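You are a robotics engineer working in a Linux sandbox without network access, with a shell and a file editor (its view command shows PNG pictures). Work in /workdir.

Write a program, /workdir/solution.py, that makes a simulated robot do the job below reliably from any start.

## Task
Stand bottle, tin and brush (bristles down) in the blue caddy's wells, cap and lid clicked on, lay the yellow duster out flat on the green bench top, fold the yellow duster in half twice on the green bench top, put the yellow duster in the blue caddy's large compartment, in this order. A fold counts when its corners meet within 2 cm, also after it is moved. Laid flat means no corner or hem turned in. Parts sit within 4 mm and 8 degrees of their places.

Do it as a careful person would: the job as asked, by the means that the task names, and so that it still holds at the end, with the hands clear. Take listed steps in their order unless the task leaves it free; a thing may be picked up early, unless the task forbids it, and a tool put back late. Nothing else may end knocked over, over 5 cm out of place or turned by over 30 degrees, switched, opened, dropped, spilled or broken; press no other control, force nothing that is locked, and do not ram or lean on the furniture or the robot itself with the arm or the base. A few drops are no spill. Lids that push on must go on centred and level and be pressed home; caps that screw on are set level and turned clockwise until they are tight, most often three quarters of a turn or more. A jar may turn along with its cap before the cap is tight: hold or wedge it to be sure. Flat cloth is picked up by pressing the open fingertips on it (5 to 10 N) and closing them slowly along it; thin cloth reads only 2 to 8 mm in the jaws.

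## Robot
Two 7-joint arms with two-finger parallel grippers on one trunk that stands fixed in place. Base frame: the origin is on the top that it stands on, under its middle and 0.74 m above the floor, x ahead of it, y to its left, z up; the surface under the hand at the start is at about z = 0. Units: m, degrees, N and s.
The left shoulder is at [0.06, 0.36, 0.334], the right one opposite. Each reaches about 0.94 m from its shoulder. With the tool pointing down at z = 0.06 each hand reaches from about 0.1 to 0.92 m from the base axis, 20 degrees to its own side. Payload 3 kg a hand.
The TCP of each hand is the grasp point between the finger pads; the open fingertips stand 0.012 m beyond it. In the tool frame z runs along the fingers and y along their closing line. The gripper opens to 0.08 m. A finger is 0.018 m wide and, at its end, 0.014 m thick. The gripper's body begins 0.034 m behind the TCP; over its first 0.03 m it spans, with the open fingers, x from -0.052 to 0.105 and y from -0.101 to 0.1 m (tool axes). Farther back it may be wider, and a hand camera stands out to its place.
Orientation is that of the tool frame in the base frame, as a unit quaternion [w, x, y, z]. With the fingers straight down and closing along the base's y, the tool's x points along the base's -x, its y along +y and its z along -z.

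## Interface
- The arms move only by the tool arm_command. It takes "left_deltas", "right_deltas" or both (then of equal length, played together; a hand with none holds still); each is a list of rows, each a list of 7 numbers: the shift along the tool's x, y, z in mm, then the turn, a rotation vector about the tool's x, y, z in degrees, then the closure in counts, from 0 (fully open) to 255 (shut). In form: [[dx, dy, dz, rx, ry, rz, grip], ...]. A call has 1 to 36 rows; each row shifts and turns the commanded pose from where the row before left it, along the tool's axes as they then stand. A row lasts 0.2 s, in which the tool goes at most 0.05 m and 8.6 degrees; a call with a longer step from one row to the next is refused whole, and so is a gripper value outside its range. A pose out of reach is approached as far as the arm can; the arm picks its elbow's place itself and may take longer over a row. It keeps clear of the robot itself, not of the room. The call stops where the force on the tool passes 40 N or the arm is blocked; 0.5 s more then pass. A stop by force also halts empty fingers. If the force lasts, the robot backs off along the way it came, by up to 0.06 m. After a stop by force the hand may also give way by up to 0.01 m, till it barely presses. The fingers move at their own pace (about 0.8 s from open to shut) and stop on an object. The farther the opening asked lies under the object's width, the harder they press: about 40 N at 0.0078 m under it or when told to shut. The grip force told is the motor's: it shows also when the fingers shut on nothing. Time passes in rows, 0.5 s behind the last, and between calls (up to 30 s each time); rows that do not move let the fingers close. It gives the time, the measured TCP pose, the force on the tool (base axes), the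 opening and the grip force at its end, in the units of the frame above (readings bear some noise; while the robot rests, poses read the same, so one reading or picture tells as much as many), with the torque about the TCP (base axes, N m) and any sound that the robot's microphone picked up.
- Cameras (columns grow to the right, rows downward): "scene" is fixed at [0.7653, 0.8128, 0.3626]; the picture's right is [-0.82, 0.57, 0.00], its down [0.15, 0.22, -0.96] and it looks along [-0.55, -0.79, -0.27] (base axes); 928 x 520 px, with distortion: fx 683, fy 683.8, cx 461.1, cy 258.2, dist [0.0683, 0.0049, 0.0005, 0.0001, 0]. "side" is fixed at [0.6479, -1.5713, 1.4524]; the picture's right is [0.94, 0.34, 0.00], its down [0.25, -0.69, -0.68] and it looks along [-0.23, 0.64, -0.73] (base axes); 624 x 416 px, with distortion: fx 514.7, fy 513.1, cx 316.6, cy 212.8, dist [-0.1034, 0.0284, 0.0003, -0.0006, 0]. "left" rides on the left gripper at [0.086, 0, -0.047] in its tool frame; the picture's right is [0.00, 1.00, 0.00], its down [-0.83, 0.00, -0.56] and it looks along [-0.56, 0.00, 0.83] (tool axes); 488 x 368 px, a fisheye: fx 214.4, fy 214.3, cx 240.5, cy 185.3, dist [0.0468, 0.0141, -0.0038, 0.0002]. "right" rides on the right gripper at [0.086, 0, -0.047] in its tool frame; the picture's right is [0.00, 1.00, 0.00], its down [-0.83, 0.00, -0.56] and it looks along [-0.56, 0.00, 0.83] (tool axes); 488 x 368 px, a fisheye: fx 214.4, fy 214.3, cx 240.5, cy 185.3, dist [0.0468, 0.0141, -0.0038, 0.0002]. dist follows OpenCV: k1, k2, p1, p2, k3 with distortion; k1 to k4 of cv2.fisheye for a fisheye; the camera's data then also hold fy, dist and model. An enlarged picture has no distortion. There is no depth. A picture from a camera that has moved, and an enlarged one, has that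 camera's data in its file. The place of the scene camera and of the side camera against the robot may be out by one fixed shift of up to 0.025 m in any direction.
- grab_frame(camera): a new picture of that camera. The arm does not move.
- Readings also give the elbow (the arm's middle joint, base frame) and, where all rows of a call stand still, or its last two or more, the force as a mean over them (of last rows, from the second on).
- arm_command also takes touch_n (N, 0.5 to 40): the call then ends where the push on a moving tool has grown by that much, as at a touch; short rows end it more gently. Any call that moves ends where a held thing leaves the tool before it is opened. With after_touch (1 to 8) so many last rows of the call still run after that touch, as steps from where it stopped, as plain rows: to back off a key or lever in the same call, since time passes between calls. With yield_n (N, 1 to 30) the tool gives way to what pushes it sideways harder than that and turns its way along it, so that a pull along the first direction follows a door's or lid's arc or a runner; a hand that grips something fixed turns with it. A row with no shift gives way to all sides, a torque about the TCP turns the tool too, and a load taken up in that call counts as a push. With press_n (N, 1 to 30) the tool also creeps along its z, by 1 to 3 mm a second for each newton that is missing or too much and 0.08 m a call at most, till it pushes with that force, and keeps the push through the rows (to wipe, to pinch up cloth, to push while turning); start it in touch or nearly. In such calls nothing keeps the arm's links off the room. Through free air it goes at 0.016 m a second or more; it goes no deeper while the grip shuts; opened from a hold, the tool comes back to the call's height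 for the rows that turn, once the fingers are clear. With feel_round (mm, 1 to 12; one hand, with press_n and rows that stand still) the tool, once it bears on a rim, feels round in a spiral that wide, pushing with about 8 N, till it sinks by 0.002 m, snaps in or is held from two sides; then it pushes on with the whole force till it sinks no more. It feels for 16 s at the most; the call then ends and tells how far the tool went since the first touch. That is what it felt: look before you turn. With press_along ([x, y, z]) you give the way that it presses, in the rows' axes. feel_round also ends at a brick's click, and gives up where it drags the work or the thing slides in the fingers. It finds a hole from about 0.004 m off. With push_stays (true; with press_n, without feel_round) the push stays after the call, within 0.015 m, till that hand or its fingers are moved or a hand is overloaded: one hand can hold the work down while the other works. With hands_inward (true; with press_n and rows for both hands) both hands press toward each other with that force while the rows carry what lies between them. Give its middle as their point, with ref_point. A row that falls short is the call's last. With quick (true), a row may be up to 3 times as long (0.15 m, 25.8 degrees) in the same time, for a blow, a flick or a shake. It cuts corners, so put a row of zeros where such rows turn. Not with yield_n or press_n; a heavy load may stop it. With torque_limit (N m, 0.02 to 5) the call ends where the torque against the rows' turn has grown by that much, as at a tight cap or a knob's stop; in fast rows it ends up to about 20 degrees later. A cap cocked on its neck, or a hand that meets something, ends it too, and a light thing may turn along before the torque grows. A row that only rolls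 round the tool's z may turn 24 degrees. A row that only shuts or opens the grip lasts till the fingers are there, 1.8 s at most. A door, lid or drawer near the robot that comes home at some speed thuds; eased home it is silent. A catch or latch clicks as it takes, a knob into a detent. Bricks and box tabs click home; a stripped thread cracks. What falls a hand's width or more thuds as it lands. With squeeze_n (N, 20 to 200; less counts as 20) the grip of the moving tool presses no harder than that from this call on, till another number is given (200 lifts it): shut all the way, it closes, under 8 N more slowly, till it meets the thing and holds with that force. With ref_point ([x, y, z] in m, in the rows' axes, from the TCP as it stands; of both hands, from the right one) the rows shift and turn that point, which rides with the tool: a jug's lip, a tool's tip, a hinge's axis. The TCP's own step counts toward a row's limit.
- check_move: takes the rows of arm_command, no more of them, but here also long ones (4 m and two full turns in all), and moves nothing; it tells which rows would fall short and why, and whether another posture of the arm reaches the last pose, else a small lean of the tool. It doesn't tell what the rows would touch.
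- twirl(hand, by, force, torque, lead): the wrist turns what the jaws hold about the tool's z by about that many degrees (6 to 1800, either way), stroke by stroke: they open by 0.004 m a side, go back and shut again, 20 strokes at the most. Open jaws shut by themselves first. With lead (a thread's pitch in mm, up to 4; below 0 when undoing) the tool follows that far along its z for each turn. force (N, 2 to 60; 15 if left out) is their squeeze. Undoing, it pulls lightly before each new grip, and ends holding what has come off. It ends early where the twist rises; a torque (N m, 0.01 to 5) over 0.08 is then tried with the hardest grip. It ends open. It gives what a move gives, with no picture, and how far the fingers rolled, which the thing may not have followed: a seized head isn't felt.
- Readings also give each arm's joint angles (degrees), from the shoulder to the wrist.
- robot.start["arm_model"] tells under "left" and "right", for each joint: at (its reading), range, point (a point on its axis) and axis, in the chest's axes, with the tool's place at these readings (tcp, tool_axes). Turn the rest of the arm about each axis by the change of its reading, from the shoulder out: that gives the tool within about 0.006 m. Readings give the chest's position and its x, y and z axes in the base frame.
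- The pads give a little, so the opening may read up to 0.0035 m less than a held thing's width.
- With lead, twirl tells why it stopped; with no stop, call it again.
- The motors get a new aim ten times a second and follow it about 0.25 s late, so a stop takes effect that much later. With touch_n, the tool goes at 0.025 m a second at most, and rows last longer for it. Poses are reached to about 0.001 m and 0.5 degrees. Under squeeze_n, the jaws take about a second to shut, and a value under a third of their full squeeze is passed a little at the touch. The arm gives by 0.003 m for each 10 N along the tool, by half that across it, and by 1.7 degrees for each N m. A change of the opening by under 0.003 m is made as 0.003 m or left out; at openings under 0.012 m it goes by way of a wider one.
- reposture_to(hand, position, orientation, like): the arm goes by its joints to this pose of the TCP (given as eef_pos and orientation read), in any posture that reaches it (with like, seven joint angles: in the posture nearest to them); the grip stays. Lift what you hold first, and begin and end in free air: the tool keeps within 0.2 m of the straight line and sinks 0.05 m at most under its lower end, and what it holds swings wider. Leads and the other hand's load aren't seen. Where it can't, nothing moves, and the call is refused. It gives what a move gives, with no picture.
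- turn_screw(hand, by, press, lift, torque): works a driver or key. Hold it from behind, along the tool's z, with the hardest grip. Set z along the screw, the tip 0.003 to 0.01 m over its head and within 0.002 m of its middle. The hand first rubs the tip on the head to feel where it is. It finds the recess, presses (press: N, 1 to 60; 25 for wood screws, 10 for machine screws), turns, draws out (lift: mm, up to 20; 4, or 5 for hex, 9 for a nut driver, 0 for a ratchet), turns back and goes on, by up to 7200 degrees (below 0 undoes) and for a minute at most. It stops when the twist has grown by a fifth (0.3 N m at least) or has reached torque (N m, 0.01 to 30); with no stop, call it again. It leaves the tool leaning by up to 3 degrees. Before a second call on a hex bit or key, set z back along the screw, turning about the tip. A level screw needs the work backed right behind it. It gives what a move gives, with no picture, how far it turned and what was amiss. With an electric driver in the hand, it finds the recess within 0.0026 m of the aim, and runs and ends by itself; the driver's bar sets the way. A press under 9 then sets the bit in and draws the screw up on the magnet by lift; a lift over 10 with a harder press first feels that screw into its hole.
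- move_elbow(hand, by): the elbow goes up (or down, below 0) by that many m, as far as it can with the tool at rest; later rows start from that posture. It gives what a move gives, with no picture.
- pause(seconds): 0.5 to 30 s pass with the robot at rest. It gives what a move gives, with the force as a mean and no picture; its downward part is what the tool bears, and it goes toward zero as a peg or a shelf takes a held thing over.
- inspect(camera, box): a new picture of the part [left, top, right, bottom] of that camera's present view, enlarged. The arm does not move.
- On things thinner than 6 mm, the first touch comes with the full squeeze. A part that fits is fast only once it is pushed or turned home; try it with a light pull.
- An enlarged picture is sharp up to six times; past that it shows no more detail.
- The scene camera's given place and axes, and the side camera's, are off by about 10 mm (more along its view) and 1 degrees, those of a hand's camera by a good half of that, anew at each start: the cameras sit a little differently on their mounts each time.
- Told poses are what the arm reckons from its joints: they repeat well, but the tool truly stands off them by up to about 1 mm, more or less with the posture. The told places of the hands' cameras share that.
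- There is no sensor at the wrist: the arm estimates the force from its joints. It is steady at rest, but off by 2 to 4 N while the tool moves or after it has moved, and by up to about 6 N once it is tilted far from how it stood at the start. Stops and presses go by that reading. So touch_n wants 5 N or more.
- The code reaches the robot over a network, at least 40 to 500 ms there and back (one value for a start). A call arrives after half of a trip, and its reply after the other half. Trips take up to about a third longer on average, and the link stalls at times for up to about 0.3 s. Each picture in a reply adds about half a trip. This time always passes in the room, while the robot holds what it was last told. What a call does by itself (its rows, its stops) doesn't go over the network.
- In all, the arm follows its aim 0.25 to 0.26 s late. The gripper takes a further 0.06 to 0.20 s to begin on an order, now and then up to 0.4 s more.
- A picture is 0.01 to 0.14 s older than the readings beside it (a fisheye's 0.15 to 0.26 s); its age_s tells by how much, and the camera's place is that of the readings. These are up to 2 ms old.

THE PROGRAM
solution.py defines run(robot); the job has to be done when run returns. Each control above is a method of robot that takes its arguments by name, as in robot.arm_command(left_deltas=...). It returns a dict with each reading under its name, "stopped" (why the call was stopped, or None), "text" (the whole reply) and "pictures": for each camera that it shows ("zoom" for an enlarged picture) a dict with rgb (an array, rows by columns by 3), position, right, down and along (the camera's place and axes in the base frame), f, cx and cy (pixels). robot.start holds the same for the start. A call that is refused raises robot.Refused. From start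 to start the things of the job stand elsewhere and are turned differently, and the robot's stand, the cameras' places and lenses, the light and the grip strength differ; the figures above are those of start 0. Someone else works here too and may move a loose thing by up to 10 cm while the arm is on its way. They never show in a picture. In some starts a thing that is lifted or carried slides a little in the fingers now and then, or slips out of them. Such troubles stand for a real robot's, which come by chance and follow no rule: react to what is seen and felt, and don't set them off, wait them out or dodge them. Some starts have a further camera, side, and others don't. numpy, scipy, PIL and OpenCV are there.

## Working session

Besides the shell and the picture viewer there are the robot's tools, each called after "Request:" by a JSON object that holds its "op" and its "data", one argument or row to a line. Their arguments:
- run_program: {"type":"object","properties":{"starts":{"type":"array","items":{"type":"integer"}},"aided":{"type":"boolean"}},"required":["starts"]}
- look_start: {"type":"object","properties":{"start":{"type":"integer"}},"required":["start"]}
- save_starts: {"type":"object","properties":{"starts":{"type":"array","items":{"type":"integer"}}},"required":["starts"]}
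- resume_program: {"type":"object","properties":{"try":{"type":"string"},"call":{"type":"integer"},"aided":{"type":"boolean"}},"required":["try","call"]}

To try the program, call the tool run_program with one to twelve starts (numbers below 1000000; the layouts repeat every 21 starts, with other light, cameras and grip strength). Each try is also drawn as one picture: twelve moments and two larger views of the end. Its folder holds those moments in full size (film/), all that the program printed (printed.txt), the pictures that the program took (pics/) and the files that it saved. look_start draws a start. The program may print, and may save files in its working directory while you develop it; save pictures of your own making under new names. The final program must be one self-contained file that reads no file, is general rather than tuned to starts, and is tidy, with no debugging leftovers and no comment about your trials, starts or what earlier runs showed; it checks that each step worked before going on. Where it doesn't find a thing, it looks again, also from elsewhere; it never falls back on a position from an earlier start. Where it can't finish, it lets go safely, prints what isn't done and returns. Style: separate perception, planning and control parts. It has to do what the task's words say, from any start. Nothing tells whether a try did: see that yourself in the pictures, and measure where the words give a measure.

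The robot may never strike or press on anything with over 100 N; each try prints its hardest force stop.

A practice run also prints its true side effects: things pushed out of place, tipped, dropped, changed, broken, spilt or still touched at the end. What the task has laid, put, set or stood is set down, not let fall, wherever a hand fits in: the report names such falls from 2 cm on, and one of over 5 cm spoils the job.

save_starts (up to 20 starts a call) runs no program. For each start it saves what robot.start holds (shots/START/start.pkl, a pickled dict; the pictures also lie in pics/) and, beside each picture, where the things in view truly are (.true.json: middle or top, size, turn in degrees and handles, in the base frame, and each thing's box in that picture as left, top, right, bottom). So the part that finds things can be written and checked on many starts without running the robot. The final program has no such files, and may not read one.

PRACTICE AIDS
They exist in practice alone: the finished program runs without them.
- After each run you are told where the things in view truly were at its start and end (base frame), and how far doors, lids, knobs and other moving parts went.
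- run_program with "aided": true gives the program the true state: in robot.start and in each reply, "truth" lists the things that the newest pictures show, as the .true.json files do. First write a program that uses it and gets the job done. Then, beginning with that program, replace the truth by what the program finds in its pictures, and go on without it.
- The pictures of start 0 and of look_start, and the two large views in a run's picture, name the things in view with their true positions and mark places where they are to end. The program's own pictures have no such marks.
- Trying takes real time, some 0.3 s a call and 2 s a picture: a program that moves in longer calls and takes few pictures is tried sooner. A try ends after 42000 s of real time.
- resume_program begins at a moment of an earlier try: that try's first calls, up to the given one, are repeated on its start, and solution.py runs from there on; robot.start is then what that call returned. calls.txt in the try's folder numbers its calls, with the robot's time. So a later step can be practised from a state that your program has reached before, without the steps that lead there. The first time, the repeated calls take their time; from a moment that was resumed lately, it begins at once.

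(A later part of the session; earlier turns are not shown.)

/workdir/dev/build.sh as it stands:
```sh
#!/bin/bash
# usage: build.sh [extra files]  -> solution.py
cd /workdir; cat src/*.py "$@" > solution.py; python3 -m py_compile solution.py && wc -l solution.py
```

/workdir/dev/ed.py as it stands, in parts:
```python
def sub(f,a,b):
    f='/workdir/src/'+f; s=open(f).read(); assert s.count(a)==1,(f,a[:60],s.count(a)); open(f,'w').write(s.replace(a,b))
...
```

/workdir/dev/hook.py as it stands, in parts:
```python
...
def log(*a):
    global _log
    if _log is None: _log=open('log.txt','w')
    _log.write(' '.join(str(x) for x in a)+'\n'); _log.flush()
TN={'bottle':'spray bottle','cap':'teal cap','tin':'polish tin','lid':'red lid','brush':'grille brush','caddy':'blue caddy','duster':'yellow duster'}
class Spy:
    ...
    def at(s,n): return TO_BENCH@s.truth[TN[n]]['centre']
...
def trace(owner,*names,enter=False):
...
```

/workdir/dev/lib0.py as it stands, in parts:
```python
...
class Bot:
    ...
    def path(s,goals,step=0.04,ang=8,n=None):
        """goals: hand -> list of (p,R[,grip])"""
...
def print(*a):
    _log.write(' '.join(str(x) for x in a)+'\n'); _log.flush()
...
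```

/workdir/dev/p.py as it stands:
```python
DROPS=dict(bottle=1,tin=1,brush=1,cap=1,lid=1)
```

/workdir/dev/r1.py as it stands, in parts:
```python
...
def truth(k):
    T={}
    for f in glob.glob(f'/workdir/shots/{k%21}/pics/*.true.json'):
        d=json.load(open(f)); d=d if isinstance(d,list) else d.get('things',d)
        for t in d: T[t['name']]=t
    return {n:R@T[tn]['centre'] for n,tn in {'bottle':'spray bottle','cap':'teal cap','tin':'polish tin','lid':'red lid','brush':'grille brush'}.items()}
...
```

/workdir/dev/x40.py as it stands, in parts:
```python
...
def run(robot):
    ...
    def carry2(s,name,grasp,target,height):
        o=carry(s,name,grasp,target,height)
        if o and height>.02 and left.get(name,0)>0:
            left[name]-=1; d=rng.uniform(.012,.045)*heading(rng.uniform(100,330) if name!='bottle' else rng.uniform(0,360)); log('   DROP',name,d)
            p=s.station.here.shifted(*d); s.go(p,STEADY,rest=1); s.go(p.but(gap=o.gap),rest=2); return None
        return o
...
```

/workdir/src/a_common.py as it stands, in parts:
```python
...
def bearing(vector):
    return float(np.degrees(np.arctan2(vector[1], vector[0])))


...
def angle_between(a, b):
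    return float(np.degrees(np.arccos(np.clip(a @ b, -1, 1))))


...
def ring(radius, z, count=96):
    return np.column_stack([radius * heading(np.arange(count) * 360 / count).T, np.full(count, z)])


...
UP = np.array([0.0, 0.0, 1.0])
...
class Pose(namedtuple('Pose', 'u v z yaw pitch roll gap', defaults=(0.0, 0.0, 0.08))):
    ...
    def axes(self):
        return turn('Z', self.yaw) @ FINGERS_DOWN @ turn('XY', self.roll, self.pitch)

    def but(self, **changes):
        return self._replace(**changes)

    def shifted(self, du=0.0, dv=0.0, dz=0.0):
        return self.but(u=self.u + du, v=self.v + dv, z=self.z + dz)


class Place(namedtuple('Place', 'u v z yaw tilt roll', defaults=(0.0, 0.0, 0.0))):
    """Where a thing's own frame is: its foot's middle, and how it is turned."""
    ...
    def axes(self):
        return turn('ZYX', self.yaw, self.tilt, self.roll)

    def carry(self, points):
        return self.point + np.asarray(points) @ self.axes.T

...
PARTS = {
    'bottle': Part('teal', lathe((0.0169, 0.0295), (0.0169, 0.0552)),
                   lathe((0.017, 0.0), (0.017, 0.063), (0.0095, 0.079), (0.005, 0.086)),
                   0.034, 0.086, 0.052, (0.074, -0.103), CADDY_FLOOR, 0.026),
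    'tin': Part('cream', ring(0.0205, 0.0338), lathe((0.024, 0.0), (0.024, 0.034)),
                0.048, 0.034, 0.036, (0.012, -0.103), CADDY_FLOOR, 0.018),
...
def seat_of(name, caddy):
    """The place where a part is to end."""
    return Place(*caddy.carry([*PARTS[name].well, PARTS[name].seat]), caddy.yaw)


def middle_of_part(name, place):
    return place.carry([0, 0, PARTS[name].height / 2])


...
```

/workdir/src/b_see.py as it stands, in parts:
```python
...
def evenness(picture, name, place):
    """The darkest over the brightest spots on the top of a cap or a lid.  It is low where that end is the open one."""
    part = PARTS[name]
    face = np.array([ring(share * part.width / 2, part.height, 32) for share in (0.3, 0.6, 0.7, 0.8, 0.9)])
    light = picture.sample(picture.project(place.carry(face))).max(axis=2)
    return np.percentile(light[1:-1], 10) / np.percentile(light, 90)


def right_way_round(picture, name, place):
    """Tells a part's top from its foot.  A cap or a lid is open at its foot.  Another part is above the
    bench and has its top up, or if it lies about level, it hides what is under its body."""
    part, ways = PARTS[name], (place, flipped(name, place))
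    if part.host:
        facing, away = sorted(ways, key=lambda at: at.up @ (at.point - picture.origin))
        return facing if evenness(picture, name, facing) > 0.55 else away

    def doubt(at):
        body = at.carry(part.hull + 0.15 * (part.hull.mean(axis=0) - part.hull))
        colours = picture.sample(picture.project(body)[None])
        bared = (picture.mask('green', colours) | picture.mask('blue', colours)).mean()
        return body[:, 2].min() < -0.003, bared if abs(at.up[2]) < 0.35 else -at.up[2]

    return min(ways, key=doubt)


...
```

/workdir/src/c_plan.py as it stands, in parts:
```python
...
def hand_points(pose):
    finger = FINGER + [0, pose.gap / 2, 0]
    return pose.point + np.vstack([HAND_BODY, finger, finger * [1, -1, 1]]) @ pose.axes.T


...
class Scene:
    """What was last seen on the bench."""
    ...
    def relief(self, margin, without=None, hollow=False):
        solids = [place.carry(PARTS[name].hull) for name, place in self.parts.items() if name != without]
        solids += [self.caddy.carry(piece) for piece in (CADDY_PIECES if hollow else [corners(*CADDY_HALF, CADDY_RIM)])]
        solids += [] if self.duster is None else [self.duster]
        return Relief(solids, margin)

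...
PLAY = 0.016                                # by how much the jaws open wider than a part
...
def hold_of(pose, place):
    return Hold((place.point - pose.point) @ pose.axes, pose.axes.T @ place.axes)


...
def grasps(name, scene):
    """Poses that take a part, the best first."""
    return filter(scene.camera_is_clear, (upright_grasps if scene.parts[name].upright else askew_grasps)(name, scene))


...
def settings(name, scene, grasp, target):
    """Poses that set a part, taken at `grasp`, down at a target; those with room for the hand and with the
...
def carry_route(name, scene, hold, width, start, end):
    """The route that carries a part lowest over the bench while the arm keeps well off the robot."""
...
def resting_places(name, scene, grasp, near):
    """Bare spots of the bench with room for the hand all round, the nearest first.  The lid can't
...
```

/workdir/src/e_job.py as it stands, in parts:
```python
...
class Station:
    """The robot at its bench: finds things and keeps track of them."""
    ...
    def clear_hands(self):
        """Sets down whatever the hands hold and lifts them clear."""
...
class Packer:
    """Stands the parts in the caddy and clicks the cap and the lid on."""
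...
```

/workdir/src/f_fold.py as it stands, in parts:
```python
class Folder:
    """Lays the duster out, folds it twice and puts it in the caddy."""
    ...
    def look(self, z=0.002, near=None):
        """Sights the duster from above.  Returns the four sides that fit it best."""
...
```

```bash
cd /workdir && cat dev/ed.py dev/c1.py dev/as.sh dev/cs.sh dev/rs.sh && python3 - <<'E'
import sys; sys.path.insert(0,'dev')
from ed import *
sub(B,"evenness(picture, name, facing) > 0.55","evenness(picture, name, facing) > {'cap': 0.5, 'lid': 0.7}[name]")
E
cat > dev/a19.py <<'E'
from c1 import *
import time
np.set_printoptions(precision=3,suppress=True,linewidth=200)
mount,cast,caddy,_=pickle.load(open('/workdir/my/station20.pkl','rb')); caddy=Place(*caddy)
def scene(names):
    sc=Scene({'left':np.array([-.212,.297,.334]),'right':np.array([.297,-.212,.334])}); sc.caddy=caddy
    sc.parts={n:seat_of(n,caddy) for n in names}
    sc.duster=np.vstack([ring(.09,.03)+(.26,.24,0),ring(.06,.07)+(.26,.24,0)])
    return sc
def lying(name,u,v,yaw,tilt=0,roll=0,z0=0):
    p=Place(u,v,0,yaw,tilt,roll); return p._replace(z=z0-p.carry(PARTS[name].hull)[:,2].min())
def settle(name,place):
    t=angle_between(place.up,UP); tip=bearing((PARTS[name].height,PARTS[name].width)); m=middle_of_part(name,place)
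    if t<tip: return lying(name,m[0],m[1],place.yaw)
    if t>180-tip: return lying(name,m[0],m[1],place.yaw,180)
    return lying(name,m[0],m[1],bearing(place.up),90)
def story(name,place,others):
    sc=scene(others); sc.parts[name]=place; print('==',name,np.array(place))
    for i in range(4):
        place=sc.parts[name]
        if place.upright: print('  upright'); return
        t=time.time(); g=next(grasps(name,sc)); t1=time.time()-t
        room=sc.relief(.001,name,True).room(hand_points(g))
        targets=resting_places(name,sc,g,g.point); s=settings(name,sc,g,targets[0])[0]; hold=hold_of(g,place)
        route=carry_route(name,sc,hold,g.gap-PLAY,g.shifted(dz=.012),s.shifted(dz=.012))
        ax=s.axes@hold.axes; new=Place(*s.point+s.axes@hold.shift,*Rotation.from_matrix(ax).as_euler('ZYX',degrees=True))
        print('  grasp',np.array(g),'room %.4f'%room,'-> target',np.array(targets[0])[[0,1,4]],'set',np.array(s),'tilt %.0f'%angle_between(new.up,UP),'room %.4f'%sc.relief(.001,name,True).room(hand_points(s.but(gap=g.gap-.004))),'t %.1f %.1f'%(t1,time.time()-t-t1))
        sc.parts[name]=new if not targets[0].upright else settle(name,new)
        if not targets[0].upright: sc.parts[name]=new
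S=('bottle','tin','brush','cap')
story('lid',lying('lid',.45,.05,0,180),S)
story('lid',lying('lid',.62,.28,0,180,z0=.004),S)
story('lid',lying('lid',.56,.22,0,180,z0=.004),S)
story('cap',lying('cap',.45,.05,0,180),S[:3])
story('cap',lying('cap',.62,.28,30,180,z0=.004),S[:3])
for y in (0,90,180,270):
    story('cap',lying('cap',.62,.28,y,90,z0=.004),S[:3])
story('bottle',lying('bottle',.45,.05,100,90),())
story('bottle',lying('bottle',.62,.28,0,90,z0=.004),())
story('tin',lying('tin',.45,.05,100,90),S[:1])
story('brush',lying('brush',.45,.05,100,0,90),S[:2])
story('brush',lying('brush',.62,.28,20,0,-90,z0=.004),S[:2])
story('brush',lying('brush',.45,.05,100,0,180),S[:2])
E
bash dev/build.sh; cd dev && python3 a19.py
```

```text
def sub(f,a,b):
    f='/workdir/src/'+f; s=open(f).read(); assert s.count(a)==1,(f,a[:60],s.count(a)); open(f,'w').write(s.replace(a,b))
def between(f,a,b,new):
    f='/workdir/src/'+f; s=open(f).read(); i=s.index(a); j=s.index(b,i) if b else len(s); open(f,'w').write(s[:i]+new+s[j:])
A,B,C,D,E,F,G='a_common.py','b_see.py','c_plan.py','d_control.py','e_job.py','f_fold.py','g_run.py'
import sys; sys.path.insert(0,'/workdir/dev')
import glob,json,pickle,numpy as np,cv2
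from PIL import Image
G={}; exec(''.join(open(f).read() for f in sorted(glob.glob('/workdir/src/*.py'))),G); globals().update(G)
def pic(path,k):
    mount,cast,caddy,_=pickle.load(open(f'/workdir/my/station{k}.pkl','rb'))
    d=json.load(open(path[:-4]+'.json')); d=d.get('camera',d); d['rgb']=np.array(Image.open(path).convert('RGB')); return Picture(d,mount,cast)
if __name__=='__main__':
    out=[]
    for run in ['057_start10','061_start12','061_start13','068_start14','068_start15']:
        p=pic(sorted(glob.glob(f'/workdir/runs/{run}/pics/*zoom.png'))[3],int(run.split('start')[1])); o=duster_outline(p,.002)
        area=(.12,.40,.10,.36); im=np.ascontiguousarray(p.top_view(area,.002,.0005).astype(np.uint8)); px=lambda q: tuple(int(x) for x in (q-[area[0],area[2]])/.0005)
        print(run)
        for t in find_tips(o):
            print('  ',t.point.round(3),round(t.angle),[round(bearing(l)) for l in t.legs]); cv2.circle(im,px(t.point),4,(255,0,0),-1)
            for l in t.legs: cv2.line(im,px(t.point),px(t.point+.023*l),(255,0,0),1)
        for c in ([.322,.148],[.218,.187],[.221,.206],[.343,.308]): cv2.circle(im,px(np.array(c)),3,(0,0,255),-1)
        out.append(im[::-1])
    Image.fromarray(np.hstack([out[0],out[3],out[4]])).save('/workdir/my/m1.png')
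#!/bin/bash
for d in /workdir/runs/$1_*; do echo == $d; grep -E "DROP|ASKEW|STUCK|Error|line |>> pack|<< (pick|seat|is_seated|study)|>> (put_by|pick)|STOP.*force|fit_askew.*None$" $d/log.txt | cut -c1-150; done
#!/bin/bash
# cloth summary of runs
cd /workdir; for r in "$@"; do for d in runs/${r}*; do echo == $d; grep -E "^   C |REL|QUAD|STOP|REFUSED|STUCK|Traceback|Error|^>> (spread|slide|fold|stow)|^<< (fold|stow|take|lift).*False|reach" $d/log.txt | sed -e 's/\(>> [a-z_]*\).*/\1/; s/QUAD.*sides/QUAD/' | cut -c1-150; tail -3 $d/calls.txt | head -1 | cut -c1-60; done; done
#!/bin/bash
# rigid summary
cd /workdir; for r in "$@"; do for d in runs/${r}*; do echo == $d $(tail -3 $d/calls.txt | head -1 | cut -c1-40); grep -E "^>> (pack|put_by|press_home)|^<< (pack|seat|pick|approach|is_seated|carry|press_home).*(False)$|^<< (approach|carry) +None|STUCK|STOP|heard|REFUSED|Error|tilt ([1-9][0-9])|fall short" $d/log.txt | grep -v "changed by as much" | sed -e 's/(\., //; s/, (.*//' | cut -c1-100 | tr '\n' '|' ; echo; head -3 $d/printed.txt | cut -c1-200; done; done
1818 solution.py
== lid [  0.45    0.05    0.013   0.    180.      0.   ]
  grasp [ 0.45   0.052  0.018 84.716 45.     0.     0.066] room 0.0029 -> target [  0.496   0.281 113.   ] set [  0.492   0.281   0.032   0.101 -21.      0.      0.   ] tilt 114 room 0.0176 t 0.8 0.0
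  grasp [ 0.504  0.281  0.024  3.054 45.     0.     0.066] room 0.0075 -> target [ 0.58 -0.02  0.  ] set [  0.586  -0.02    0.024   3.054 -27.      0.      0.   ] tilt 42 room 0.0079 t 0.6 0.1
  upright
== lid [  0.62    0.28    0.017   0.    180.      0.   ]
  grasp [  0.62    0.282   0.022 101.715  45.      0.      0.066] room 0.0029 -> target [  0.496   0.281 113.   ] set [  0.492   0.281   0.032   0.101 -21.      0.      0.   ] tilt 114 room 0.0176 t 0.8 0.0
  grasp [ 0.504  0.281  0.024  3.054 45.     0.     0.066] room 0.0075 -> target [ 0.58 -0.02  0.  ] set [  0.586  -0.02    0.024   3.054 -27.      0.      0.   ] tilt 42 room 0.0079 t 0.6 0.1
  upright
== lid [  0.56    0.22    0.017   0.    180.      0.   ]
  grasp [  0.56    0.22    0.022 223.667  30.      0.      0.066] room 0.0022 -> target [ 0.58 -0.02  0.  ] set [  0.58   -0.02    0.018 210.101  30.      0.      0.   ] tilt 180 room 0.0031 t 0.9 0.1
  grasp [ 0.58  -0.018  0.018 79.155 45.     0.     0.066] room 0.0029 -> target [  0.496   0.281 113.   ] set [  0.492   0.281   0.032   0.101 -21.      0.      0.   ] tilt 114 room 0.0176 t 0.9 0.1
  grasp [ 0.504  0.281  0.024  3.054 45.     0.     0.066] room 0.0075 -> target [ 0.58 -0.02  0.  ] set [  0.586  -0.02    0.024   3.054 -27.      0.      0.   ] tilt 42 room 0.0079 t 0.7 0.1
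  upright
== cap [  0.45    0.05    0.022   0.    180.      0.   ]
  grasp [ 0.45   0.05   0.016 84.716 45.     0.     0.042] room 0.0008 -> target [ 0.58 -0.02  0.  ] set [  0.581  -0.014   0.017  84.716 -24.      0.      0.   ] tilt 111 room 0.0026 t 0.9 0.1
  grasp [ 0.582  0.003  0.016 80.517 45.     0.     0.042] room 0.0012 -> target [ 0.58 -0.02  0.  ] set [  0.579  -0.019   0.018  80.517 -24.      0.      0.   ] tilt 21 room 0.0029 t 0.4 0.1
  upright
== cap [  0.62    0.28    0.026  30.    180.      0.   ]
  grasp [  0.62    0.28    0.02  101.715  45.      0.      0.042] room 0.0008 -> target [ 0.61 -0.02  0.  ] set [  0.609  -0.014   0.017 101.715 -24.      0.      0.   ] tilt 111 room 0.0026 t 0.8 0.1
  grasp [ 0.605  0.003  0.016 98.086 45.     0.     0.042] room 0.0012 -> target [ 0.61 -0.02  0.  ] set [  0.609  -0.019   0.018  98.086 -24.      0.      0.   ] tilt 21 room 0.0029 t 0.5 0.1
  upright
== cap [ 0.62   0.28   0.017  0.    90.     0.   ]
  grasp [ 0.633  0.28   0.02   1.715 45.     0.     0.042] room 0.0012 -> target [ 0.64 -0.02  0.  ] set [  0.641  -0.02    0.017   1.715 -24.      0.      0.   ] tilt 21 room 0.0029 t 0.6 0.1
  upright
== cap [ 0.62   0.28   0.017 90.    90.     0.   ]
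  grasp [ 0.62   0.293  0.02  91.715 45.     0.     0.042] room 0.0012 -> target [ 0.61 -0.02  0.  ] set [  0.61   -0.019   0.017  91.715 -24.      0.      0.   ] tilt 21 room 0.0029 t 0.5 0.1
  upright
== cap [  0.62    0.28    0.017 180.     90.      0.   ]
  grasp [  0.607   0.28    0.02  181.715  45.      0.      0.042] room 0.0012 -> target [ 0.61 -0.02  0.  ] set [  0.609  -0.02    0.017 181.715 -24.      0.      0.   ] tilt 21 room 0.0029 t 0.6 0.1
  upright
== cap [  0.62    0.28    0.017 270.     90.      0.   ]
  grasp [ 0.62   0.264  0.021 91.715  0.     0.     0.042] room 0.0045 -> target [ 0.61 -0.02  0.  ] set [  0.626  -0.016   0.017 195.101   0.      0.      0.   ] tilt 90 room 0.0045 t 0.5 0.1
  grasp [ 0.642 -0.012  0.018 15.983 45.     0.     0.042] room 0.0022 -> target [ 0.64 -0.02  0.  ] set [  0.641  -0.02    0.026  15.983 -27.      0.      0.   ] tilt 18 room 0.0107 t 0.6 0.1
  upright
== bottle [  0.45    0.05    0.017 100.     90.      0.   ]
  grasp [  0.44    0.104   0.02  104.716  45.      0.      0.05 ] room 0.0039 -> target [ 0.58 -0.02  0.  ] set [  0.585  -0.022   0.056 104.716 -45.      0.      0.   ] tilt 5 room 0.0073 t 0.3 0.1
  upright
== bottle [ 0.62   0.28   0.021  0.    90.     0.   ]
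  grasp [ 0.674  0.28   0.024  1.715 30.     0.     0.05 ] room 0.0056 -> target [ 0.67 -0.02  0.  ] set [  0.681  -0.021   0.057   1.715 -45.      0.      0.   ] tilt 15 room 0.0087 t 0.5 0.1
  upright
== tin [  0.45    0.05    0.024 100.     90.      0.   ]
  grasp [  0.446   0.073   0.024 104.716  45.      0.      0.064] room 0.0081 -> target [ 0.58 -0.02  0.  ] set [  0.58   -0.014   0.029 104.716 -30.      0.      0.   ] tilt 16 room 0.0081 t 0.5 0.1
  upright
== brush [  0.45    0.05    0.011 100.      0.     90.   ]
  grasp [ 0.477  0.055  0.02  14.716 45.     0.     0.086] room 0.0043 -> target [ 0.58 -0.02  0.  ] set [  0.577  -0.023   0.033  14.716 -33.      0.      0.   ] tilt 13 room 0.0058 t 0.1 0.1
  upright
== brush [  0.62    0.28    0.015  20.      0.    -90.   ]
  grasp [  0.609   0.309   0.021 111.715  45.      0.      0.086] room 0.0018 -> target [ 0.61 -0.02  0.  ] set [  0.61   -0.019   0.034 111.715 -33.      0.      0.   ] tilt 12 room 0.0070 t 0.2 0.1
  upright
== brush [  0.45    0.05    0.034 100.      0.    180.   ]
  grasp [  0.449   0.052   0.018 104.716  45.      0.      0.038] room 0.0023 -> target [ 0.58 -0.02  0.  ] set [  0.576  -0.005   0.04  104.716 -36.      0.      0.   ] tilt 99 room 0.0071 t 0.1 0.1
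  grasp [  0.569   0.02    0.035 101.763  45.      0.      0.038] room 0.0202 -> target [ 0.58 -0.02  0.  ] set [  0.577  -0.014   0.033 101.763 -30.      0.      0.   ] tilt 15 room 0.0115 t 0.3 0.1
  upright<sys>:0: UserWarning: Gimbal lock detected. Setting third angle to zero since it is not possible to uniquely determine all angles.
```

```bash
cd /workdir && sed -i 's/p.but(gap=o.gap)/p.but(gap=grasp.gap)/' dev/x40.py && cat > dev/x72.py <<'E'
_run=run
def run(robot):
    "parts only; some are first turned upside down, by telling the program that they are"
    r=Spy(robot); G=globals(); fake={}
    def over(name,p):
        if name not in fake or p is None: return p
        return Place(*2*middle_of_part(name,p)-p.point,p.yaw,p.tilt,p.roll+180)
    sp,fa,rw=G['see_parts'],G['fit_askew'],G['right_way_round']
    G['see_parts']=lambda *a:{n:over(n,p) for n,p in sp(*a).items()}
    def fa2(views,name,near,known):
        o=fa(views,name,near,known)
        pickle.dump(([p.__dict__ for p in views],name,near,[(n,tuple(p)) for n,p in known],r.truth.get(TN[name])),open('study%d.pkl'%r.n,'wb'))
        if o: log('   ASKEW',name,middle_of_part(name,o).round(4),'tilt',round(angle_between(o.up,UP)),'true',r.at(name).round(4),r.truth[TN[name]]['tilt'])
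        return over(name,o)
    G['fit_askew']=fa2
    se=Station.sight_end
    def se2(s,name):
        se(s,name); log('   END',name,round(angle_between(s.scene.parts[name].up,UP)),round(bearing(s.scene.parts[name].up)),'true',r.truth[TN[name]]['tilt'])
        s.scene.parts[name]=over(name,s.scene.parts[name])
    Station.sight_end=se2
    pb=Packer.put_by
    def pb2(s,name,grasp):
        o=pb(s,name,grasp); s.eye.look()
        if name in fake:
            fake[name]+=1
            if r.truth[TN[name]]['tilt']>150 or fake[name]>=3: del fake[name]; log('   FAKE OFF',name,r.truth[TN[name]]['tilt'])
        return o
    Packer.put_by=pb2
    trace(G,'see_parts','fit_askew'); trace(Packer,'pack','approach','pick','seat','carry','put_by','is_seated','press_home',enter=True); trace(Station,'study',enter=True)
    gr=Station.get_ready
    def gr2(st):
        gr(st); pickle.dump((st.eye.mount,st.eye.cast,tuple(st.scene.caddy),{k:v for k,v in robot.start.items() if k!='truth'}),open('/workdir/my/station%d.pkl'%r.k,'wb'))
    Station.get_ready=gr2
    pack=Packer.pack
    def pack2(s,name):
        if name in FLIPS[r.k%2]:
            fake[name]=0; log('   FAKE ON',name)
            if name in s.scene.parts: s.scene.parts[name]=over(name,s.scene.parts[name])
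        try: pack(s,name)
        except Stuck as e: log('STUCK',e); s.station.clear_hands(); s.loose.remove(name)
    Packer.pack=pack2
    Folder.put_away=lambda s:None
    try: _run(r)
    except Exception: log(traceback.format_exc()); print('crash')
E
echo "FLIPS=(('brush','lid'),('cap','lid'))" > dev/p.py; bash dev/build.sh dev/hook.py dev/p.py dev/x72.py; sed -i 's/DROP|ASKEW/DROP|FAKE|END |ASKEW/; s/| cut -c1-150/| grep -v "changed by as much" | cut -c1-150/' dev/as.sh
```

```text
1918 solution.py
```

Request:
{"op": "run_program", "data": {
  "starts": [23,24],
  "aided": true
}}

```text
start 23: the program ran to its end; ended at 570 s after 682 calls; force stops 0; side effects: none; picture: runs/092_start23/film.png
truly, at the start (base frame, m): spray bottle middle [0.033, 0.173, 0.051], turned 128.0 degrees; polish tin middle [0.122, 0.198, 0.025], turned 128.0 degrees; grille brush middle [0.236, 0.289, 0.025], turned 128.0 degrees; teal cap middle [0.085, 0.124, 0.02], turned 128.0 degrees; red lid middle [0.184, 0.248, 0.014], turned 128.0 degrees; yellow duster middle [0.354, -0.015, 0.019], its own corners [[0.332, -0.123, 0.001], [0.287, -0.022, 0.001], [0.302, -0.011, 0.013], [0.46, -0.025, 0.001]], 25% lying open; green bench top top [0.247, -0.177, 0.0], turned 135.0 degrees; blue caddy's large compartment top [0.636, -0.24, 0.004], turned 135.0 degrees; blue caddy middle [0.608, -0.269, 0.013], turned 135.0 degrees; care kit board middle [0.145, 0.217, 0.004], turned 128.0 degrees
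truly, at the end (base frame, m): spray bottle middle [0.588, -0.397, 0.047], turned 127.0 degrees; polish tin middle [0.545, -0.353, 0.021], turned -2.0 degrees; grille brush middle [0.495, -0.301, 0.021], turned -46.0 degrees; teal cap middle [0.588, -0.397, 0.084], turned -88.0 degrees; red lid middle [0.545, -0.353, 0.037], turned -155.0 degrees; yellow duster middle [0.354, -0.015, 0.019], its own corners [[0.332, -0.123, 0.001], [0.287, -0.022, 0.001], [0.302, -0.011, 0.013], [0.46, -0.025, 0.001]], 25% lying open; green bench top top [0.247, -0.177, 0.0], turned 135.0 degrees; blue caddy's large compartment top [0.64, -0.245, 0.004], turned 134.0 degrees; blue caddy middle [0.611, -0.273, 0.013], turned 134.0 degrees; orange t-shirt middle [0.365, -0.671, 0.044], its own corners (two of the hem, then the upper outer ends) [[0.425, -0.599, 0.004], [0.371, -0.692, 0.002], [0.331, -0.524, 0.012], [0.456, -0.665, 0.001]], the middle of its top edge [0.264, -0.727, 0.004], 12% lying open; panel kit board middle [0.405, -0.238, -0.186], turned 135.0 degrees

start 24: the program ran to its end; ended at 435 s after 421 calls; force stops 0; side effects: none; picture: runs/092_start24/film.png
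truly, at the start (base frame, m): spray bottle middle [0.015, 0.152, 0.051], turned 131.0 degrees; polish tin middle [0.102, 0.181, 0.025], turned 131.0 degrees; grille brush middle [0.212, 0.277, 0.025], turned 131.0 degrees; teal cap middle [0.069, 0.105, 0.02], turned 131.0 degrees; red lid middle [0.162, 0.234, 0.014], turned 131.0 degrees; yellow duster middle [0.354, -0.015, 0.019], its own corners [[0.332, -0.123, 0.001], [0.287, -0.022, 0.001], [0.302, -0.011, 0.013], [0.46, -0.025, 0.001]], 25% lying open; green bench top top [0.248, -0.177, 0.0], turned 135.0 degrees; blue caddy's large compartment top [0.636, -0.24, 0.004], turned 135.0 degrees; blue caddy middle [0.608, -0.269, 0.013], turned 135.0 degrees
truly, at the end (base frame, m): spray bottle middle [0.592, -0.4, 0.047], turned 130.0 degrees; polish tin middle [0.548, -0.356, 0.021], turned 11.0 degrees; grille brush middle [0.345, 0.202, 0.035], turned -134.0 degrees; teal cap middle [0.592, -0.4, 0.084], turned 131.0 degrees; red lid middle [0.548, -0.356, 0.037], turned 58.0 degrees; yellow duster middle [0.354, -0.015, 0.019], its own corners [[0.332, -0.123, 0.001], [0.287, -0.022, 0.001], [0.302, -0.011, 0.013], [0.46, -0.025, 0.001]], 25% lying open; green bench top top [0.248, -0.177, 0.0], turned 135.0 degrees; blue caddy's large compartment top [0.643, -0.247, 0.004], turned 134.0 degrees; blue caddy middle [0.614, -0.275, 0.013], turned 134.0 degrees; orange t-shirt middle [0.365, -0.671, 0.044], its own corners (two of the hem, then the upper outer ends) [[0.426, -0.599, 0.004], [0.371, -0.692, 0.002], [0.331, -0.523, 0.012], [0.456, -0.665, 0.001]], the middle of its top edge [0.264, -0.727, 0.004], 12% lying open; panel kit board middle [0.405, -0.238, -0.186], turned 135.0 degrees
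truly, parts that move: brown postal box lid flap turns from 90 (shut) to 0 (open) degrees: 0 at the start, 0 to 0 on the way, 0 at the end
solution.py:469: RuntimeWarning: invalid value encountered in scalar divide
  return np.percentile(light[1:-1], 10) / np.percentile(light, 90)
```

```bash
cd /workdir && bash dev/as.sh 092 | head -170
```

```text
== /workdir/runs/092_start23
>> pack (., bottle)
>> pick (., bottle, (-0.0994, 0.1450, 0.0600, 183.0805, -15, 0, 0.0500))
<< pick  True
<< seat  True
<< is_seated  True
>> pack (., tin)
>> pick (., tin, (-0.0552, 0.2254, 0.0440, 173.9298, -15, 0, 0.0640))
<< pick  True
<< seat  True
<< is_seated  True
>> pack (., brush)
>> pick (., brush, (-0.0227, 0.3578, 0.0420, 171.9244, -15, 0, 0.0380))
<< pick  True
<< seat  True
<< study  True
<< is_seated  False
STUCK the brush could not be put in its place
   FAKE ON cap
>> pack (., cap)
>> pick (., cap, (-0.0273, 0.1457, 0.0241, 97.1828, 45, 0, 0.0420))
<< pick  True
>> put_by (., cap, (-0.0273, 0.1457, 0.0241, 97.1828, 45, 0, 0.0420))
   END cap 90 135 true 88
>> pick (., cap, (0.0992, 0.1340, 0.0158, 315.4337, 45, 0, 0.0420))
<< pick  True
>> put_by (., cap, (0.0992, 0.1340, 0.0158, 315.4337, 45, 0, 0.0420))
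>> pick (., cap, (0.1027, 0.1258, 0.0161, 154.8943, 45, 0, 0.0420))
<< pick  True
>> put_by (., cap, (0.1027, 0.1258, 0.0161, 154.8943, 45, 0, 0.0420))
   FAKE OFF cap 88
   END cap 90 -25 true 88
>> pick (., cap, (0.0965, 0.1342, 0.0169, 156.4208, -15, 0, 0.0420))
<< pick  True
>> put_by (., cap, (0.0965, 0.1342, 0.0169, 156.4208, -15, 0, 0.0420))
>> pick (., cap, (0.0980, 0.1301, 0.0165, 165.3066, -15, 0, 0.0420))
<< pick  True
<< seat  False
   ASKEW cap [0.4759 0.0934 0.0139] tilt 85 true [0.4766 0.0948 0.012 ] 88
<< study  True
   END cap 85 -20 true 88
>> pick (., cap, (0.4865, 0.0851, 0.0164, -43.5219, 45, -15, 0.0420))
<< pick  False
   ASKEW cap [0.4761 0.0935 0.0141] tilt 85 true [0.4766 0.0948 0.012 ] 88
<< study  True
   END cap 85 -24 true 88
>> pick (., cap, (0.4865, 0.0849, 0.0166, -43.5220, 45, -15, 0.0420))
<< pick  False
   ASKEW cap [0.4762 0.0936 0.0138] tilt 84 true [0.4766 0.0948 0.012 ] 88
<< study  True
   END cap 84 -20 true 88
>> pick (., cap, (0.4844, 0.0855, 0.0199, -33.5400, 15, -30, 0.0420))
<< pick  False
<< study  True
   END cap 90 -20 true 88
>> pick (., cap, (0.4833, 0.0928, 0.0199, -23.2270, 30, 0, 0.0420))
<< pick  True
>> put_by (., cap, (0.4833, 0.0928, 0.0199, -23.2270, 30, 0, 0.0420))
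>> pick (., cap, (0.5781, -0.0201, 0.0165, 79.3402, -15, 0, 0.0420))
<< pick  True
<< seat  True
<< is_seated  True
   FAKE ON lid
>> pack (., lid)
>> pick (., lid, (-0.0456, 0.3039, 0.0171, 58.5748, 45, 0, 0.0660))
<< pick  True
>> put_by (., lid, (-0.0456, 0.3039, 0.0171, 58.5748, 45, 0, 0.0660))
   FAKE OFF lid 180
   ASKEW lid [0.469  0.2753 0.0072] tilt 179 true [0.4695 0.2758 0.006 ] 180
<< study  True
>> pick (., lid, (0.4697, 0.2750, 0.0162, 155.5633, 45, 0, 0.0660))
<< pick  True
>> put_by (., lid, (0.4697, 0.2750, 0.0162, 155.5633, 45, 0, 0.0660))
   ASKEW lid [0.4919 0.2795 0.0172] tilt 154 true [0.4921 0.28   0.017 ] 150
<< study  True
   END lid 154 -1 true 150
>> pick (., lid, (0.4907, 0.2795, 0.0196, 3.6664, 45, 0, 0.0660))
<< pick  True
>> put_by (., lid, (0.4907, 0.2795, 0.0196, 3.6664, 45, 0, 0.0660))
   ASKEW lid [0.5044 0.2804 0.0225] tilt 133 true [0.5056 0.2807 0.022 ] 131
<< study  True
   END lid 133 0 true 131
>> pick (., lid, (0.5025, 0.2804, 0.0242, 2.6286, 45, 0, 0.0660))
<< pick  True
>> put_by (., lid, (0.5025, 0.2804, 0.0242, 2.6286, 45, 0, 0.0660))
>> pick (., lid, (0.6141, -0.0084, 0.0178, 77.4831, 45, 0, 0.0660))
<< pick  True
>> put_by (., lid, (0.6141, -0.0084, 0.0178, 77.4831, 45, 0, 0.0660))
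   ASKEW lid [0.5074 0.2834 0.0237] tilt 124 true [0.5084 0.2835 0.024 ] 121
<< study  True
   END lid 124 0 true 121
>> pick (., lid, (0.5052, 0.2834, 0.0251, 2.5237, 45, 0, 0.0660))
<< pick  True
>> put_by (., lid, (0.5052, 0.2834, 0.0251, 2.5237, 45, 0, 0.0660))
>> pick (., lid, (0.5788, -0.0137, 0.0160, 80.1033, -15, 0, 0.0660))
<< pick  True
<< seat  True
<< is_seated  True
== /workdir/runs/092_start24
>> pack (., bottle)
>> pick (., bottle, (-0.0972, 0.1179, 0.0600, 184.9883, -15, 0, 0.0500))
<< pick  True
<< seat  True
<< is_seated  True
>> pack (., tin)
>> pick (., tin, (-0.0567, 0.2007, 0.0440, 175.6486, -15, 0, 0.0640))
<< pick  True
<< seat  True
<< is_seated  True
   FAKE ON brush
>> pack (., brush)
>> pick (., brush, (-0.0409, 0.3475, 0.0227, 16.5991, 45, 0, 0.0380))
<< pick  True
>> put_by (., brush, (-0.0409, 0.3475, 0.0227, 16.5991, 45, 0, 0.0380))
   = fit_askew ['brush'] None
   = fit_askew ['brush'] None
<< study  False
   = fit_askew ['brush'] None
   = fit_askew ['brush'] None
   = fit_askew ['brush'] None
<< study  False
   = fit_askew ['brush'] None
   = fit_askew ['brush'] None
   = fit_askew ['brush'] None
<< study  False
   = fit_askew ['brush'] None
   = fit_askew ['brush'] None
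   = fit_askew ['brush'] None
<< study  False
   = fit_askew ['brush'] None
   = fit_askew ['brush'] None
   = fit_askew ['brush'] None
<< study  False
STUCK the brush was not found
>> pack (., cap)
>> pick (., cap, (-0.0247, 0.1231, 0.0245, 153.8709, -15, 0, 0.0420))
<< pick  True
>> put_by (., cap, (-0.0247, 0.1231, 0.0245, 153.8709, -15, 0, 0.0420))
<< seat  False
>> pick (., cap, (0.0984, 0.1304, 0.0165, 165.0729, -15, 0, 0.0420))
<< pick  True
<< seat  True
<< is_seated  True
   FAKE ON lid
>> pack (., lid)
>> pick (., lid, (-0.0504, 0.2798, 0.0171, 50.2268, 45, 0, 0.0660))
<< pick  True
>> put_by (., lid, (-0.0504, 0.2798, 0.0171, 50.2268, 45, 0, 0.0660))
   ASKEW lid [0.5108 0.2839 0.0243] tilt 60 true [0.5112 0.2835 0.024 ] 61
<< study  True
   END lid 120 0 true 61
>> pick (., lid, (0.5056, 0.2837, 0.0283, 171.1275, 45, 15, 0.0660))
<< pick  True
>> put_by (., lid, (0.5056, 0.2837, 0.0283, 171.1275, 45, 15, 0.0660))
>> pick (., lid, (0.5819, -0.0174, 0.0183, 79.0864, 45, 0, 0.0660))
<< pick  True
>> put_by (., lid, (0.5819, -0.0174, 0.0183, 79.0864, 45, 0, 0.0660))
   FAKE OFF lid 0
>> pick (., lid, (0.5193, 0.0072, 0.0160, 89.7133, -15, 0, 0.0660))
<< pick  True
<< seat  True
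<< is_seated  True
```

```bash
cd /workdir && n=$(grep -n ">> pack (., brush" runs/092_start23/log.txt | cut -d: -f1); sed -n "$n,+110p" runs/092_start23/log.txt | grep -v "changed by as much" | cut -c1-220
```

```text
>> pack (., brush)
>> approach (., brush)
  #58 t64.9 w210 swing r [0.0766 0.3385 0.1704] [165.1 -15.   -0.2] F [ 1.  0. -2.] gap 0.0595 gf 0 q [ 17  26  48 124 -12  31 -49]
  #59 grab_frame
  #60 inspect
   = see_parts [] {brush:(-0.0378, 0.3700, 0.0080, -7.0933, 0.0000, 0.0000)}
  #61 inspect
   = see_parts [] {cap:(-0.0266, 0.1462, 0.0080, 0, 0.0000, 0.0000)}
  #62 inspect
   = see_parts [] {lid:(-0.0448, 0.3043, 0.0080, 0, 0.0000, 0.0000)}
  #63 check ok
  #64 t66.9 w219 r [-0.0371  0.3698  0.0862] [172.8 -14.7   0.3] F [ 1.  1. -1.] gap 0.0374 gf 0 q [ 39  46  37 105 -24  31 -43]
      T brush [-0.0134  0.3514  0.025 ] yaw 126.0 tilt 0
  #65 inspect
   = see_parts [] {brush:(-0.0227, 0.3578, 0.0080, -8.0756, 0.0000, 0.0000)}
<< approach  (-0.0227, 0.3578, 0.0420, 171.9244, -15, 0, 0.0380)
>> pick (., brush, (-0.0227, 0.3578, 0.0420, 171.9244, -15, 0, 0.0380))
  #66 t68.2 w224 r [-0.0228  0.3584  0.0423] [172.  -14.9  -0.2] F [ 0.  0. -2.] gap 0.0374 gf 0 q [ 39  48  34 107 -26  26 -42]
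  #67 t69.5 w228 r [-0.0227  0.3579  0.0538] [172.  -14.9  -0.2] F [-1. -1. -2.] gap 0.0213 gf 30 q [ 38  47  35 108 -25  26 -42]
      T brush [-0.0113  0.3564  0.037 ] yaw 127.0 tilt 0
<< pick  True
>> seat (., brush, (-0.0227, 0.3578, 0.0420, 171.9244, -15, 0, 0.0380))
>> carry (., brush, (-0.0227, 0.3578, 0.0420, 171.9244, -15, 0, 0.0380), (0.5590, 0.1351, 0.0040, 0.4689, 0.0000, 0.0000), 0.0440)
  #68 check ok
  #69 t77.4 w254 r [0.3817 0.0904 0.0526] [ 43.4 -15.1  -0.2] F [-0. -0. -2.] gap 0.0213 gf 30 q [ 25  16  22 171  47 -23   1]
      T brush [0.3741 0.0827 0.035 ] yaw -2.0 tilt 1
  #70 t80.7 w266 r [0.5588 0.1351 0.0759] [  0.4 -14.8   0. ] F [ 1. -1.  0.] gap 0.0213 gf 30 q [  4  29  19 126 129 -30 -69]
      T brush [0.548  0.1351 0.059 ] yaw -45.0 tilt 1
<< carry  (0.5590, 0.1351, 0.0380, 0.4689, -15, 0.0000, 0.0000)
  #71 grab_frame
  #72 t81.9 w271 r [0.5587 0.1351 0.066 ] [  0.4 -14.8   0. ] F [ 0. -0. -0.] gap 0.0213 gf 30 q [  6  30  18 126 128 -29 -68]
      T brush [0.548  0.1351 0.049 ] yaw -45.0 tilt 1
  #73 t83.5 w276 r [0.5597 0.1348 0.053 ] [  0.4 -14.9  -0. ] F [ 1. -0. -1.] gap 0.0213 gf 30 q [  8  32  16 126 126 -27 -64]
      T bottle [0.6944 0.1358 0.047 ] yaw 128.0 tilt 0
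      T tin [0.6314 0.1351 0.021 ] yaw 0.0 tilt 0
      T brush [0.548  0.1351 0.037 ] yaw -45.0 tilt 6
      T caddy [0.6194 0.239  0.013 ] yaw 135.0 tilt 0
  #74 t87.6 w295 r [0.5609 0.1348 0.0423] [  0.8 -11.6   0.1] F [ 1. -1.  0.] gap 0.0213 gf 30 q [  1  34  20 124 128 -28 -70]
     STOP stopped in row 5 (right hand): it sank and bears again, or is held from two sides; the commanded pos
     * the right tool went since the first touch : [0.0012, -0.0011, -0.0074]
      T bottle [0.6916 0.1358 0.047 ] yaw 127.0 tilt 0
      T tin [0.6286 0.1351 0.021 ] yaw -1.0 tilt 0
      T brush [0.5473 0.1344 0.029 ] yaw -44.0 tilt 16
      T caddy [0.6173 0.2383 0.013 ] yaw 135.0 tilt 0
  #75 t89.5 w299 r [0.5607 0.134  0.1391] [  1.  -11.8  -0.2] F [ 1. -0. -2.] gap 0.0342 gf 0 q [  18   21   -3  120  163  -33 -107]
     * right hand out of reach, approached as far as the  : row 4 (row 4: joint 5, 6 at its end (1 is at the shoulder); short by 0.021 m and 1.0 degrees)
<< seat  True
>> is_seated (., brush)
  #76 grab_frame
  #77 inspect
   = see_parts [] {}
  #78 grab_frame
  #79 inspect
   = see_parts [] {}
  #80 inspect
   = see_parts [] {}
  #81 inspect
   = see_parts [] {}
  #82 inspect
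   = see_parts [] {}
  #83 inspect
   = see_parts [] {}
  #84 inspect
   = see_parts [] {}
  #85 inspect
   = see_parts [] {}
  #86 inspect
   = see_parts [] {}
  #87 inspect
   = see_parts [] {}
  #88 inspect
   = see_parts [] {}
  #89 inspect
   = see_parts [] {}
  #90 inspect
   = see_parts [] {}
  #91 grab_frame
  #92 inspect
   = see_parts [] {}
  #93 inspect
   = see_parts [] {}
  #94 inspect
   = see_parts [] {}
  #95 inspect
   = see_parts [] {}
  #96 inspect
   = see_parts [] {}
  #97 inspect
   = see_parts [] {}
  #98 inspect
   = see_parts [] {}
  #99 inspect
   = see_parts [] {}
  #100 inspect
   = see_parts [] {}
  #101 inspect
   = see_parts [] {}
  #102 inspect
   = see_parts [] {}
  #103 inspect
   = see_parts [] {}
  #104 inspect
   = see_parts [] {}
  #105 inspect
   = see_parts [] {}
>> study (., brush, .)
  #106 t98.4 w356 r [0.5597 0.1327 0.1473] [  1.  -12.3  -0.8] F [ 1. -0. -0.] gap 0.0342 gf 0 q [  18   20   -3  121  163  -33 -107]
     * right hand out of reach, approached as far as the  : row 1 (row 1: joint 5, 6 at its end (1 is at the shoulder); short by 0.013 m and 1.0 degrees)
  #107 t99.8 w358 r [0.5613 0.1353 0.1472] [  7.4 -10.6  -1.2] F [-0. -1. -0.] gap 0.08 gf 0 q [  12   20    2  121  165  -33 -116]
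     * right hand out of reach, approached as far as the  : row 1 (row 1: joint 5, 6 at its end (1 is at the shoulder); short by 0.007 m and 7.0 degrees)
```

```bash
cd /workdir && n=$(grep -n ">> pack (., cap" runs/092_start24/log.txt | cut -d: -f1); sed -n "$n,+50p" runs/092_start24/log.txt | grep -v "changed by as much" | cut -c1-200; grep "T brush" runs/092_start24/log.txt | tail -4
```

```text
>> pack (., cap)
>> approach (., cap)
  #240 t250.0 w702 swing r [0.0942 0.2001 0.1705] [179.1 -14.8  -0.2] F [-0.  0. -2.] gap 0.0801 gf 0 q [ 60   0  10 148  28  29 -89]
  #241 grab_frame
  #242 inspect
   = see_parts [] {cap:(-0.0251, 0.1229, 0.0080, 0, 0.0000, 0.0000)}
  #243 inspect
   = see_parts [] {lid:(-0.0513, 0.2794, 0.0080, 0, 0.0000, 0.0000)}
  #244 check right hand would fall short: row 2, 4 (row 2: the arm would meet the robot's body; short by 0.019 m and 0.0 degrees; no clear post
  #245 check right hand would fall short: row 4 (row 4: the arm would meet the robot's body; short by 0.051 m and 0.0 degrees; no clear posture
  #246 check right hand would fall short: row 2, 4 (row 2: the arm would meet the robot's body; short by 0.012 m and 1.0 degrees; no clear post
  #247 check right hand would fall short: row 2 (row 2: the arm would meet the robot's body; short by 0.012 m and 2.0 degrees; no clear posture
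  #248 check ok
  #249 t255.1 w715 r [0.0002 0.1394 0.1316] [158.6 -14.8   0.1] F [-1.  1. -1.] gap 0.042 gf 0 q [ 29   9  54 153   3   9 -35]
     STOP stopped in row 5 (right hand): the arm was blocked (arm near the robot's body); the commanded pose i
     * right hand out of reach, approached as far as the  : row 4 (row 4: the arm would meet the robot's body; short by 0.018 m and 3.0 degrees)
  #250 inspect
   = see_parts [] {cap:(-0.0247, 0.1231, 0.0080, 0, 0.0000, 0.0000)}
<< approach  (-0.0247, 0.1231, 0.0245, 153.8709, -15, 0, 0.0420)
>> pick (., cap, (-0.0247, 0.1231, 0.0245, 153.8709, -15, 0, 0.0420))
  #251 t257.8 w721 r [-0.0248  0.1234  0.0237] [154.1 -14.8   0. ] F [-2. -1. -1.] gap 0.042 gf 0 q [ 74  28   6 147 -31  -9   1]
  #252 t259.2 w724 r [-0.0242  0.123   0.0361] [153.9 -14.8   0.2] F [0. 0. 0.] gap 0.0255 gf 30 q [ 71  26   9 148 -32  -7   1]
      T cap [-0.0247  0.1237  0.032 ] yaw 131.0 tilt 0
<< pick  True
>> seat (., cap, (-0.0247, 0.1231, 0.0245, 153.8709, -15, 0, 0.0420))
>> carry (., cap, (-0.0247, 0.1231, 0.0245, 153.8709, -15, 0, 0.0420), (0.6945, 0.1377, 0.0725, 0.3301, 0.0000, 0.0000), 0.1140)
  #253 check right hand would fall short: row 23, 24, 25, 26, 27, 28 (row 23: joint 5, 6 at its end (1 is at the shoulder); short by 0.012 m an
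  #254 check right hand would fall short: row 23, 24, 25, 26, 27, 28 (row 23: joint 5, 6 at its end (1 is at the shoulder); short by 0.009 m an
  #255 check right hand would fall short: row 23, 24, 25, 26, 27, 28 (row 23: joint 5, 6 at its end (1 is at the shoulder); short by 0.032 m an
      T cap [-0.0247  0.1237  0.031 ] yaw 131.0 tilt 0
  #256 check right hand would fall short: row 9 (row 9: the arm would meet the robot's body; short by 0.034 m and 0.0 degrees; another posture 
  #257 check right hand would fall short: row 9 (row 9: the arm would meet the robot's body; short by 0.034 m and 0.0 degrees; another posture 
  #258 check right hand would fall short: row 9, 10, 20, 21, 22, 23 (row 9: the arm would meet the robot's body; short by 0.034 m and 1.0 degre
      T cap [-0.0247  0.1237  0.032 ] yaw 131.0 tilt 0
  #259 check right hand would fall short: row 9, 10, 11, 12, 13, 14, 15, 16, 17, 18, 19, 20, 21, 22, 23, 24, 25, 26, 27, 28, 29, 30 (row 9: the
  #260 check right hand would fall short: row 9, 10, 11, 12, 13, 14, 15, 16, 17, 18, 19, 20, 21, 22, 23, 24, 25, 26, 27, 28, 29, 30 (row 9: the
  #261 check right hand would fall short: row 9, 10 (row 9: the arm would meet the robot's body; short by 0.007 m and 0.0 degrees; another post
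<< carry  None
>> put_by (., cap, (-0.0247, 0.1231, 0.0245, 153.8709, -15, 0, 0.0420))
>> carry (., cap, (-0.0247, 0.1231, 0.0245, 153.8709, -15, 0, 0.0420), (0.1000, 0.1300, 0.0000, 0.3301, 0.0000, 0.0000), 0.0120)
  #262 check ok
  #263 t265.1 w746 r [0.0999 0.1302 0.0282] [153.7 -15.1  -0.2] F [-0.  1. -0.] gap 0.0255 gf 30 q [ 53  24   8 157 -38 -14 -11]
      T cap [0.099  0.1301 0.024 ] yaw 131.0 tilt 0
<< carry  (0.1000, 0.1300, 0.0165, 153.8709, -15, 0.0000, 0.0000)
  #264 t266.7 w750 r [0.0993 0.13   0.016 ] [153.7 -15.2  -0.1] F [-1.  0.  1.] gap 0.0255 gf 30 q [ 57  26   5 156 -36 -16 -12]
      T cap [0.099  0.1301 0.012 ] yaw 131.0 tilt 0
  #265 t267.8 w752 r [0.0992 0.13   0.0159] [153.8 -15.2  -0.3] F [-1.  0.  1.] gap 0.0384 gf 0 q [ 57  26   5 156 -36 -16 -12]
  #266 t270.0 w756 r [0.0996 0.1295 0.1602] [153.8 -15.   -0.1] F [-1.  1. -2.] gap 0.0543 gf 0 q [-41  26 101 162 -47  19  -6]
  #267 grab_frame
<< put_by  False
      T brush [0.1004 0.3861 0.049 ] yaw -134.0 tilt 80
      T brush [0.1004 0.3875 0.035 ] yaw -133.0 tilt 81
      T brush [0.1011 0.3868 0.035 ] yaw -135.0 tilt 82
      T brush [0.1011 0.3868 0.035 ] yaw -134.0 tilt 82
```

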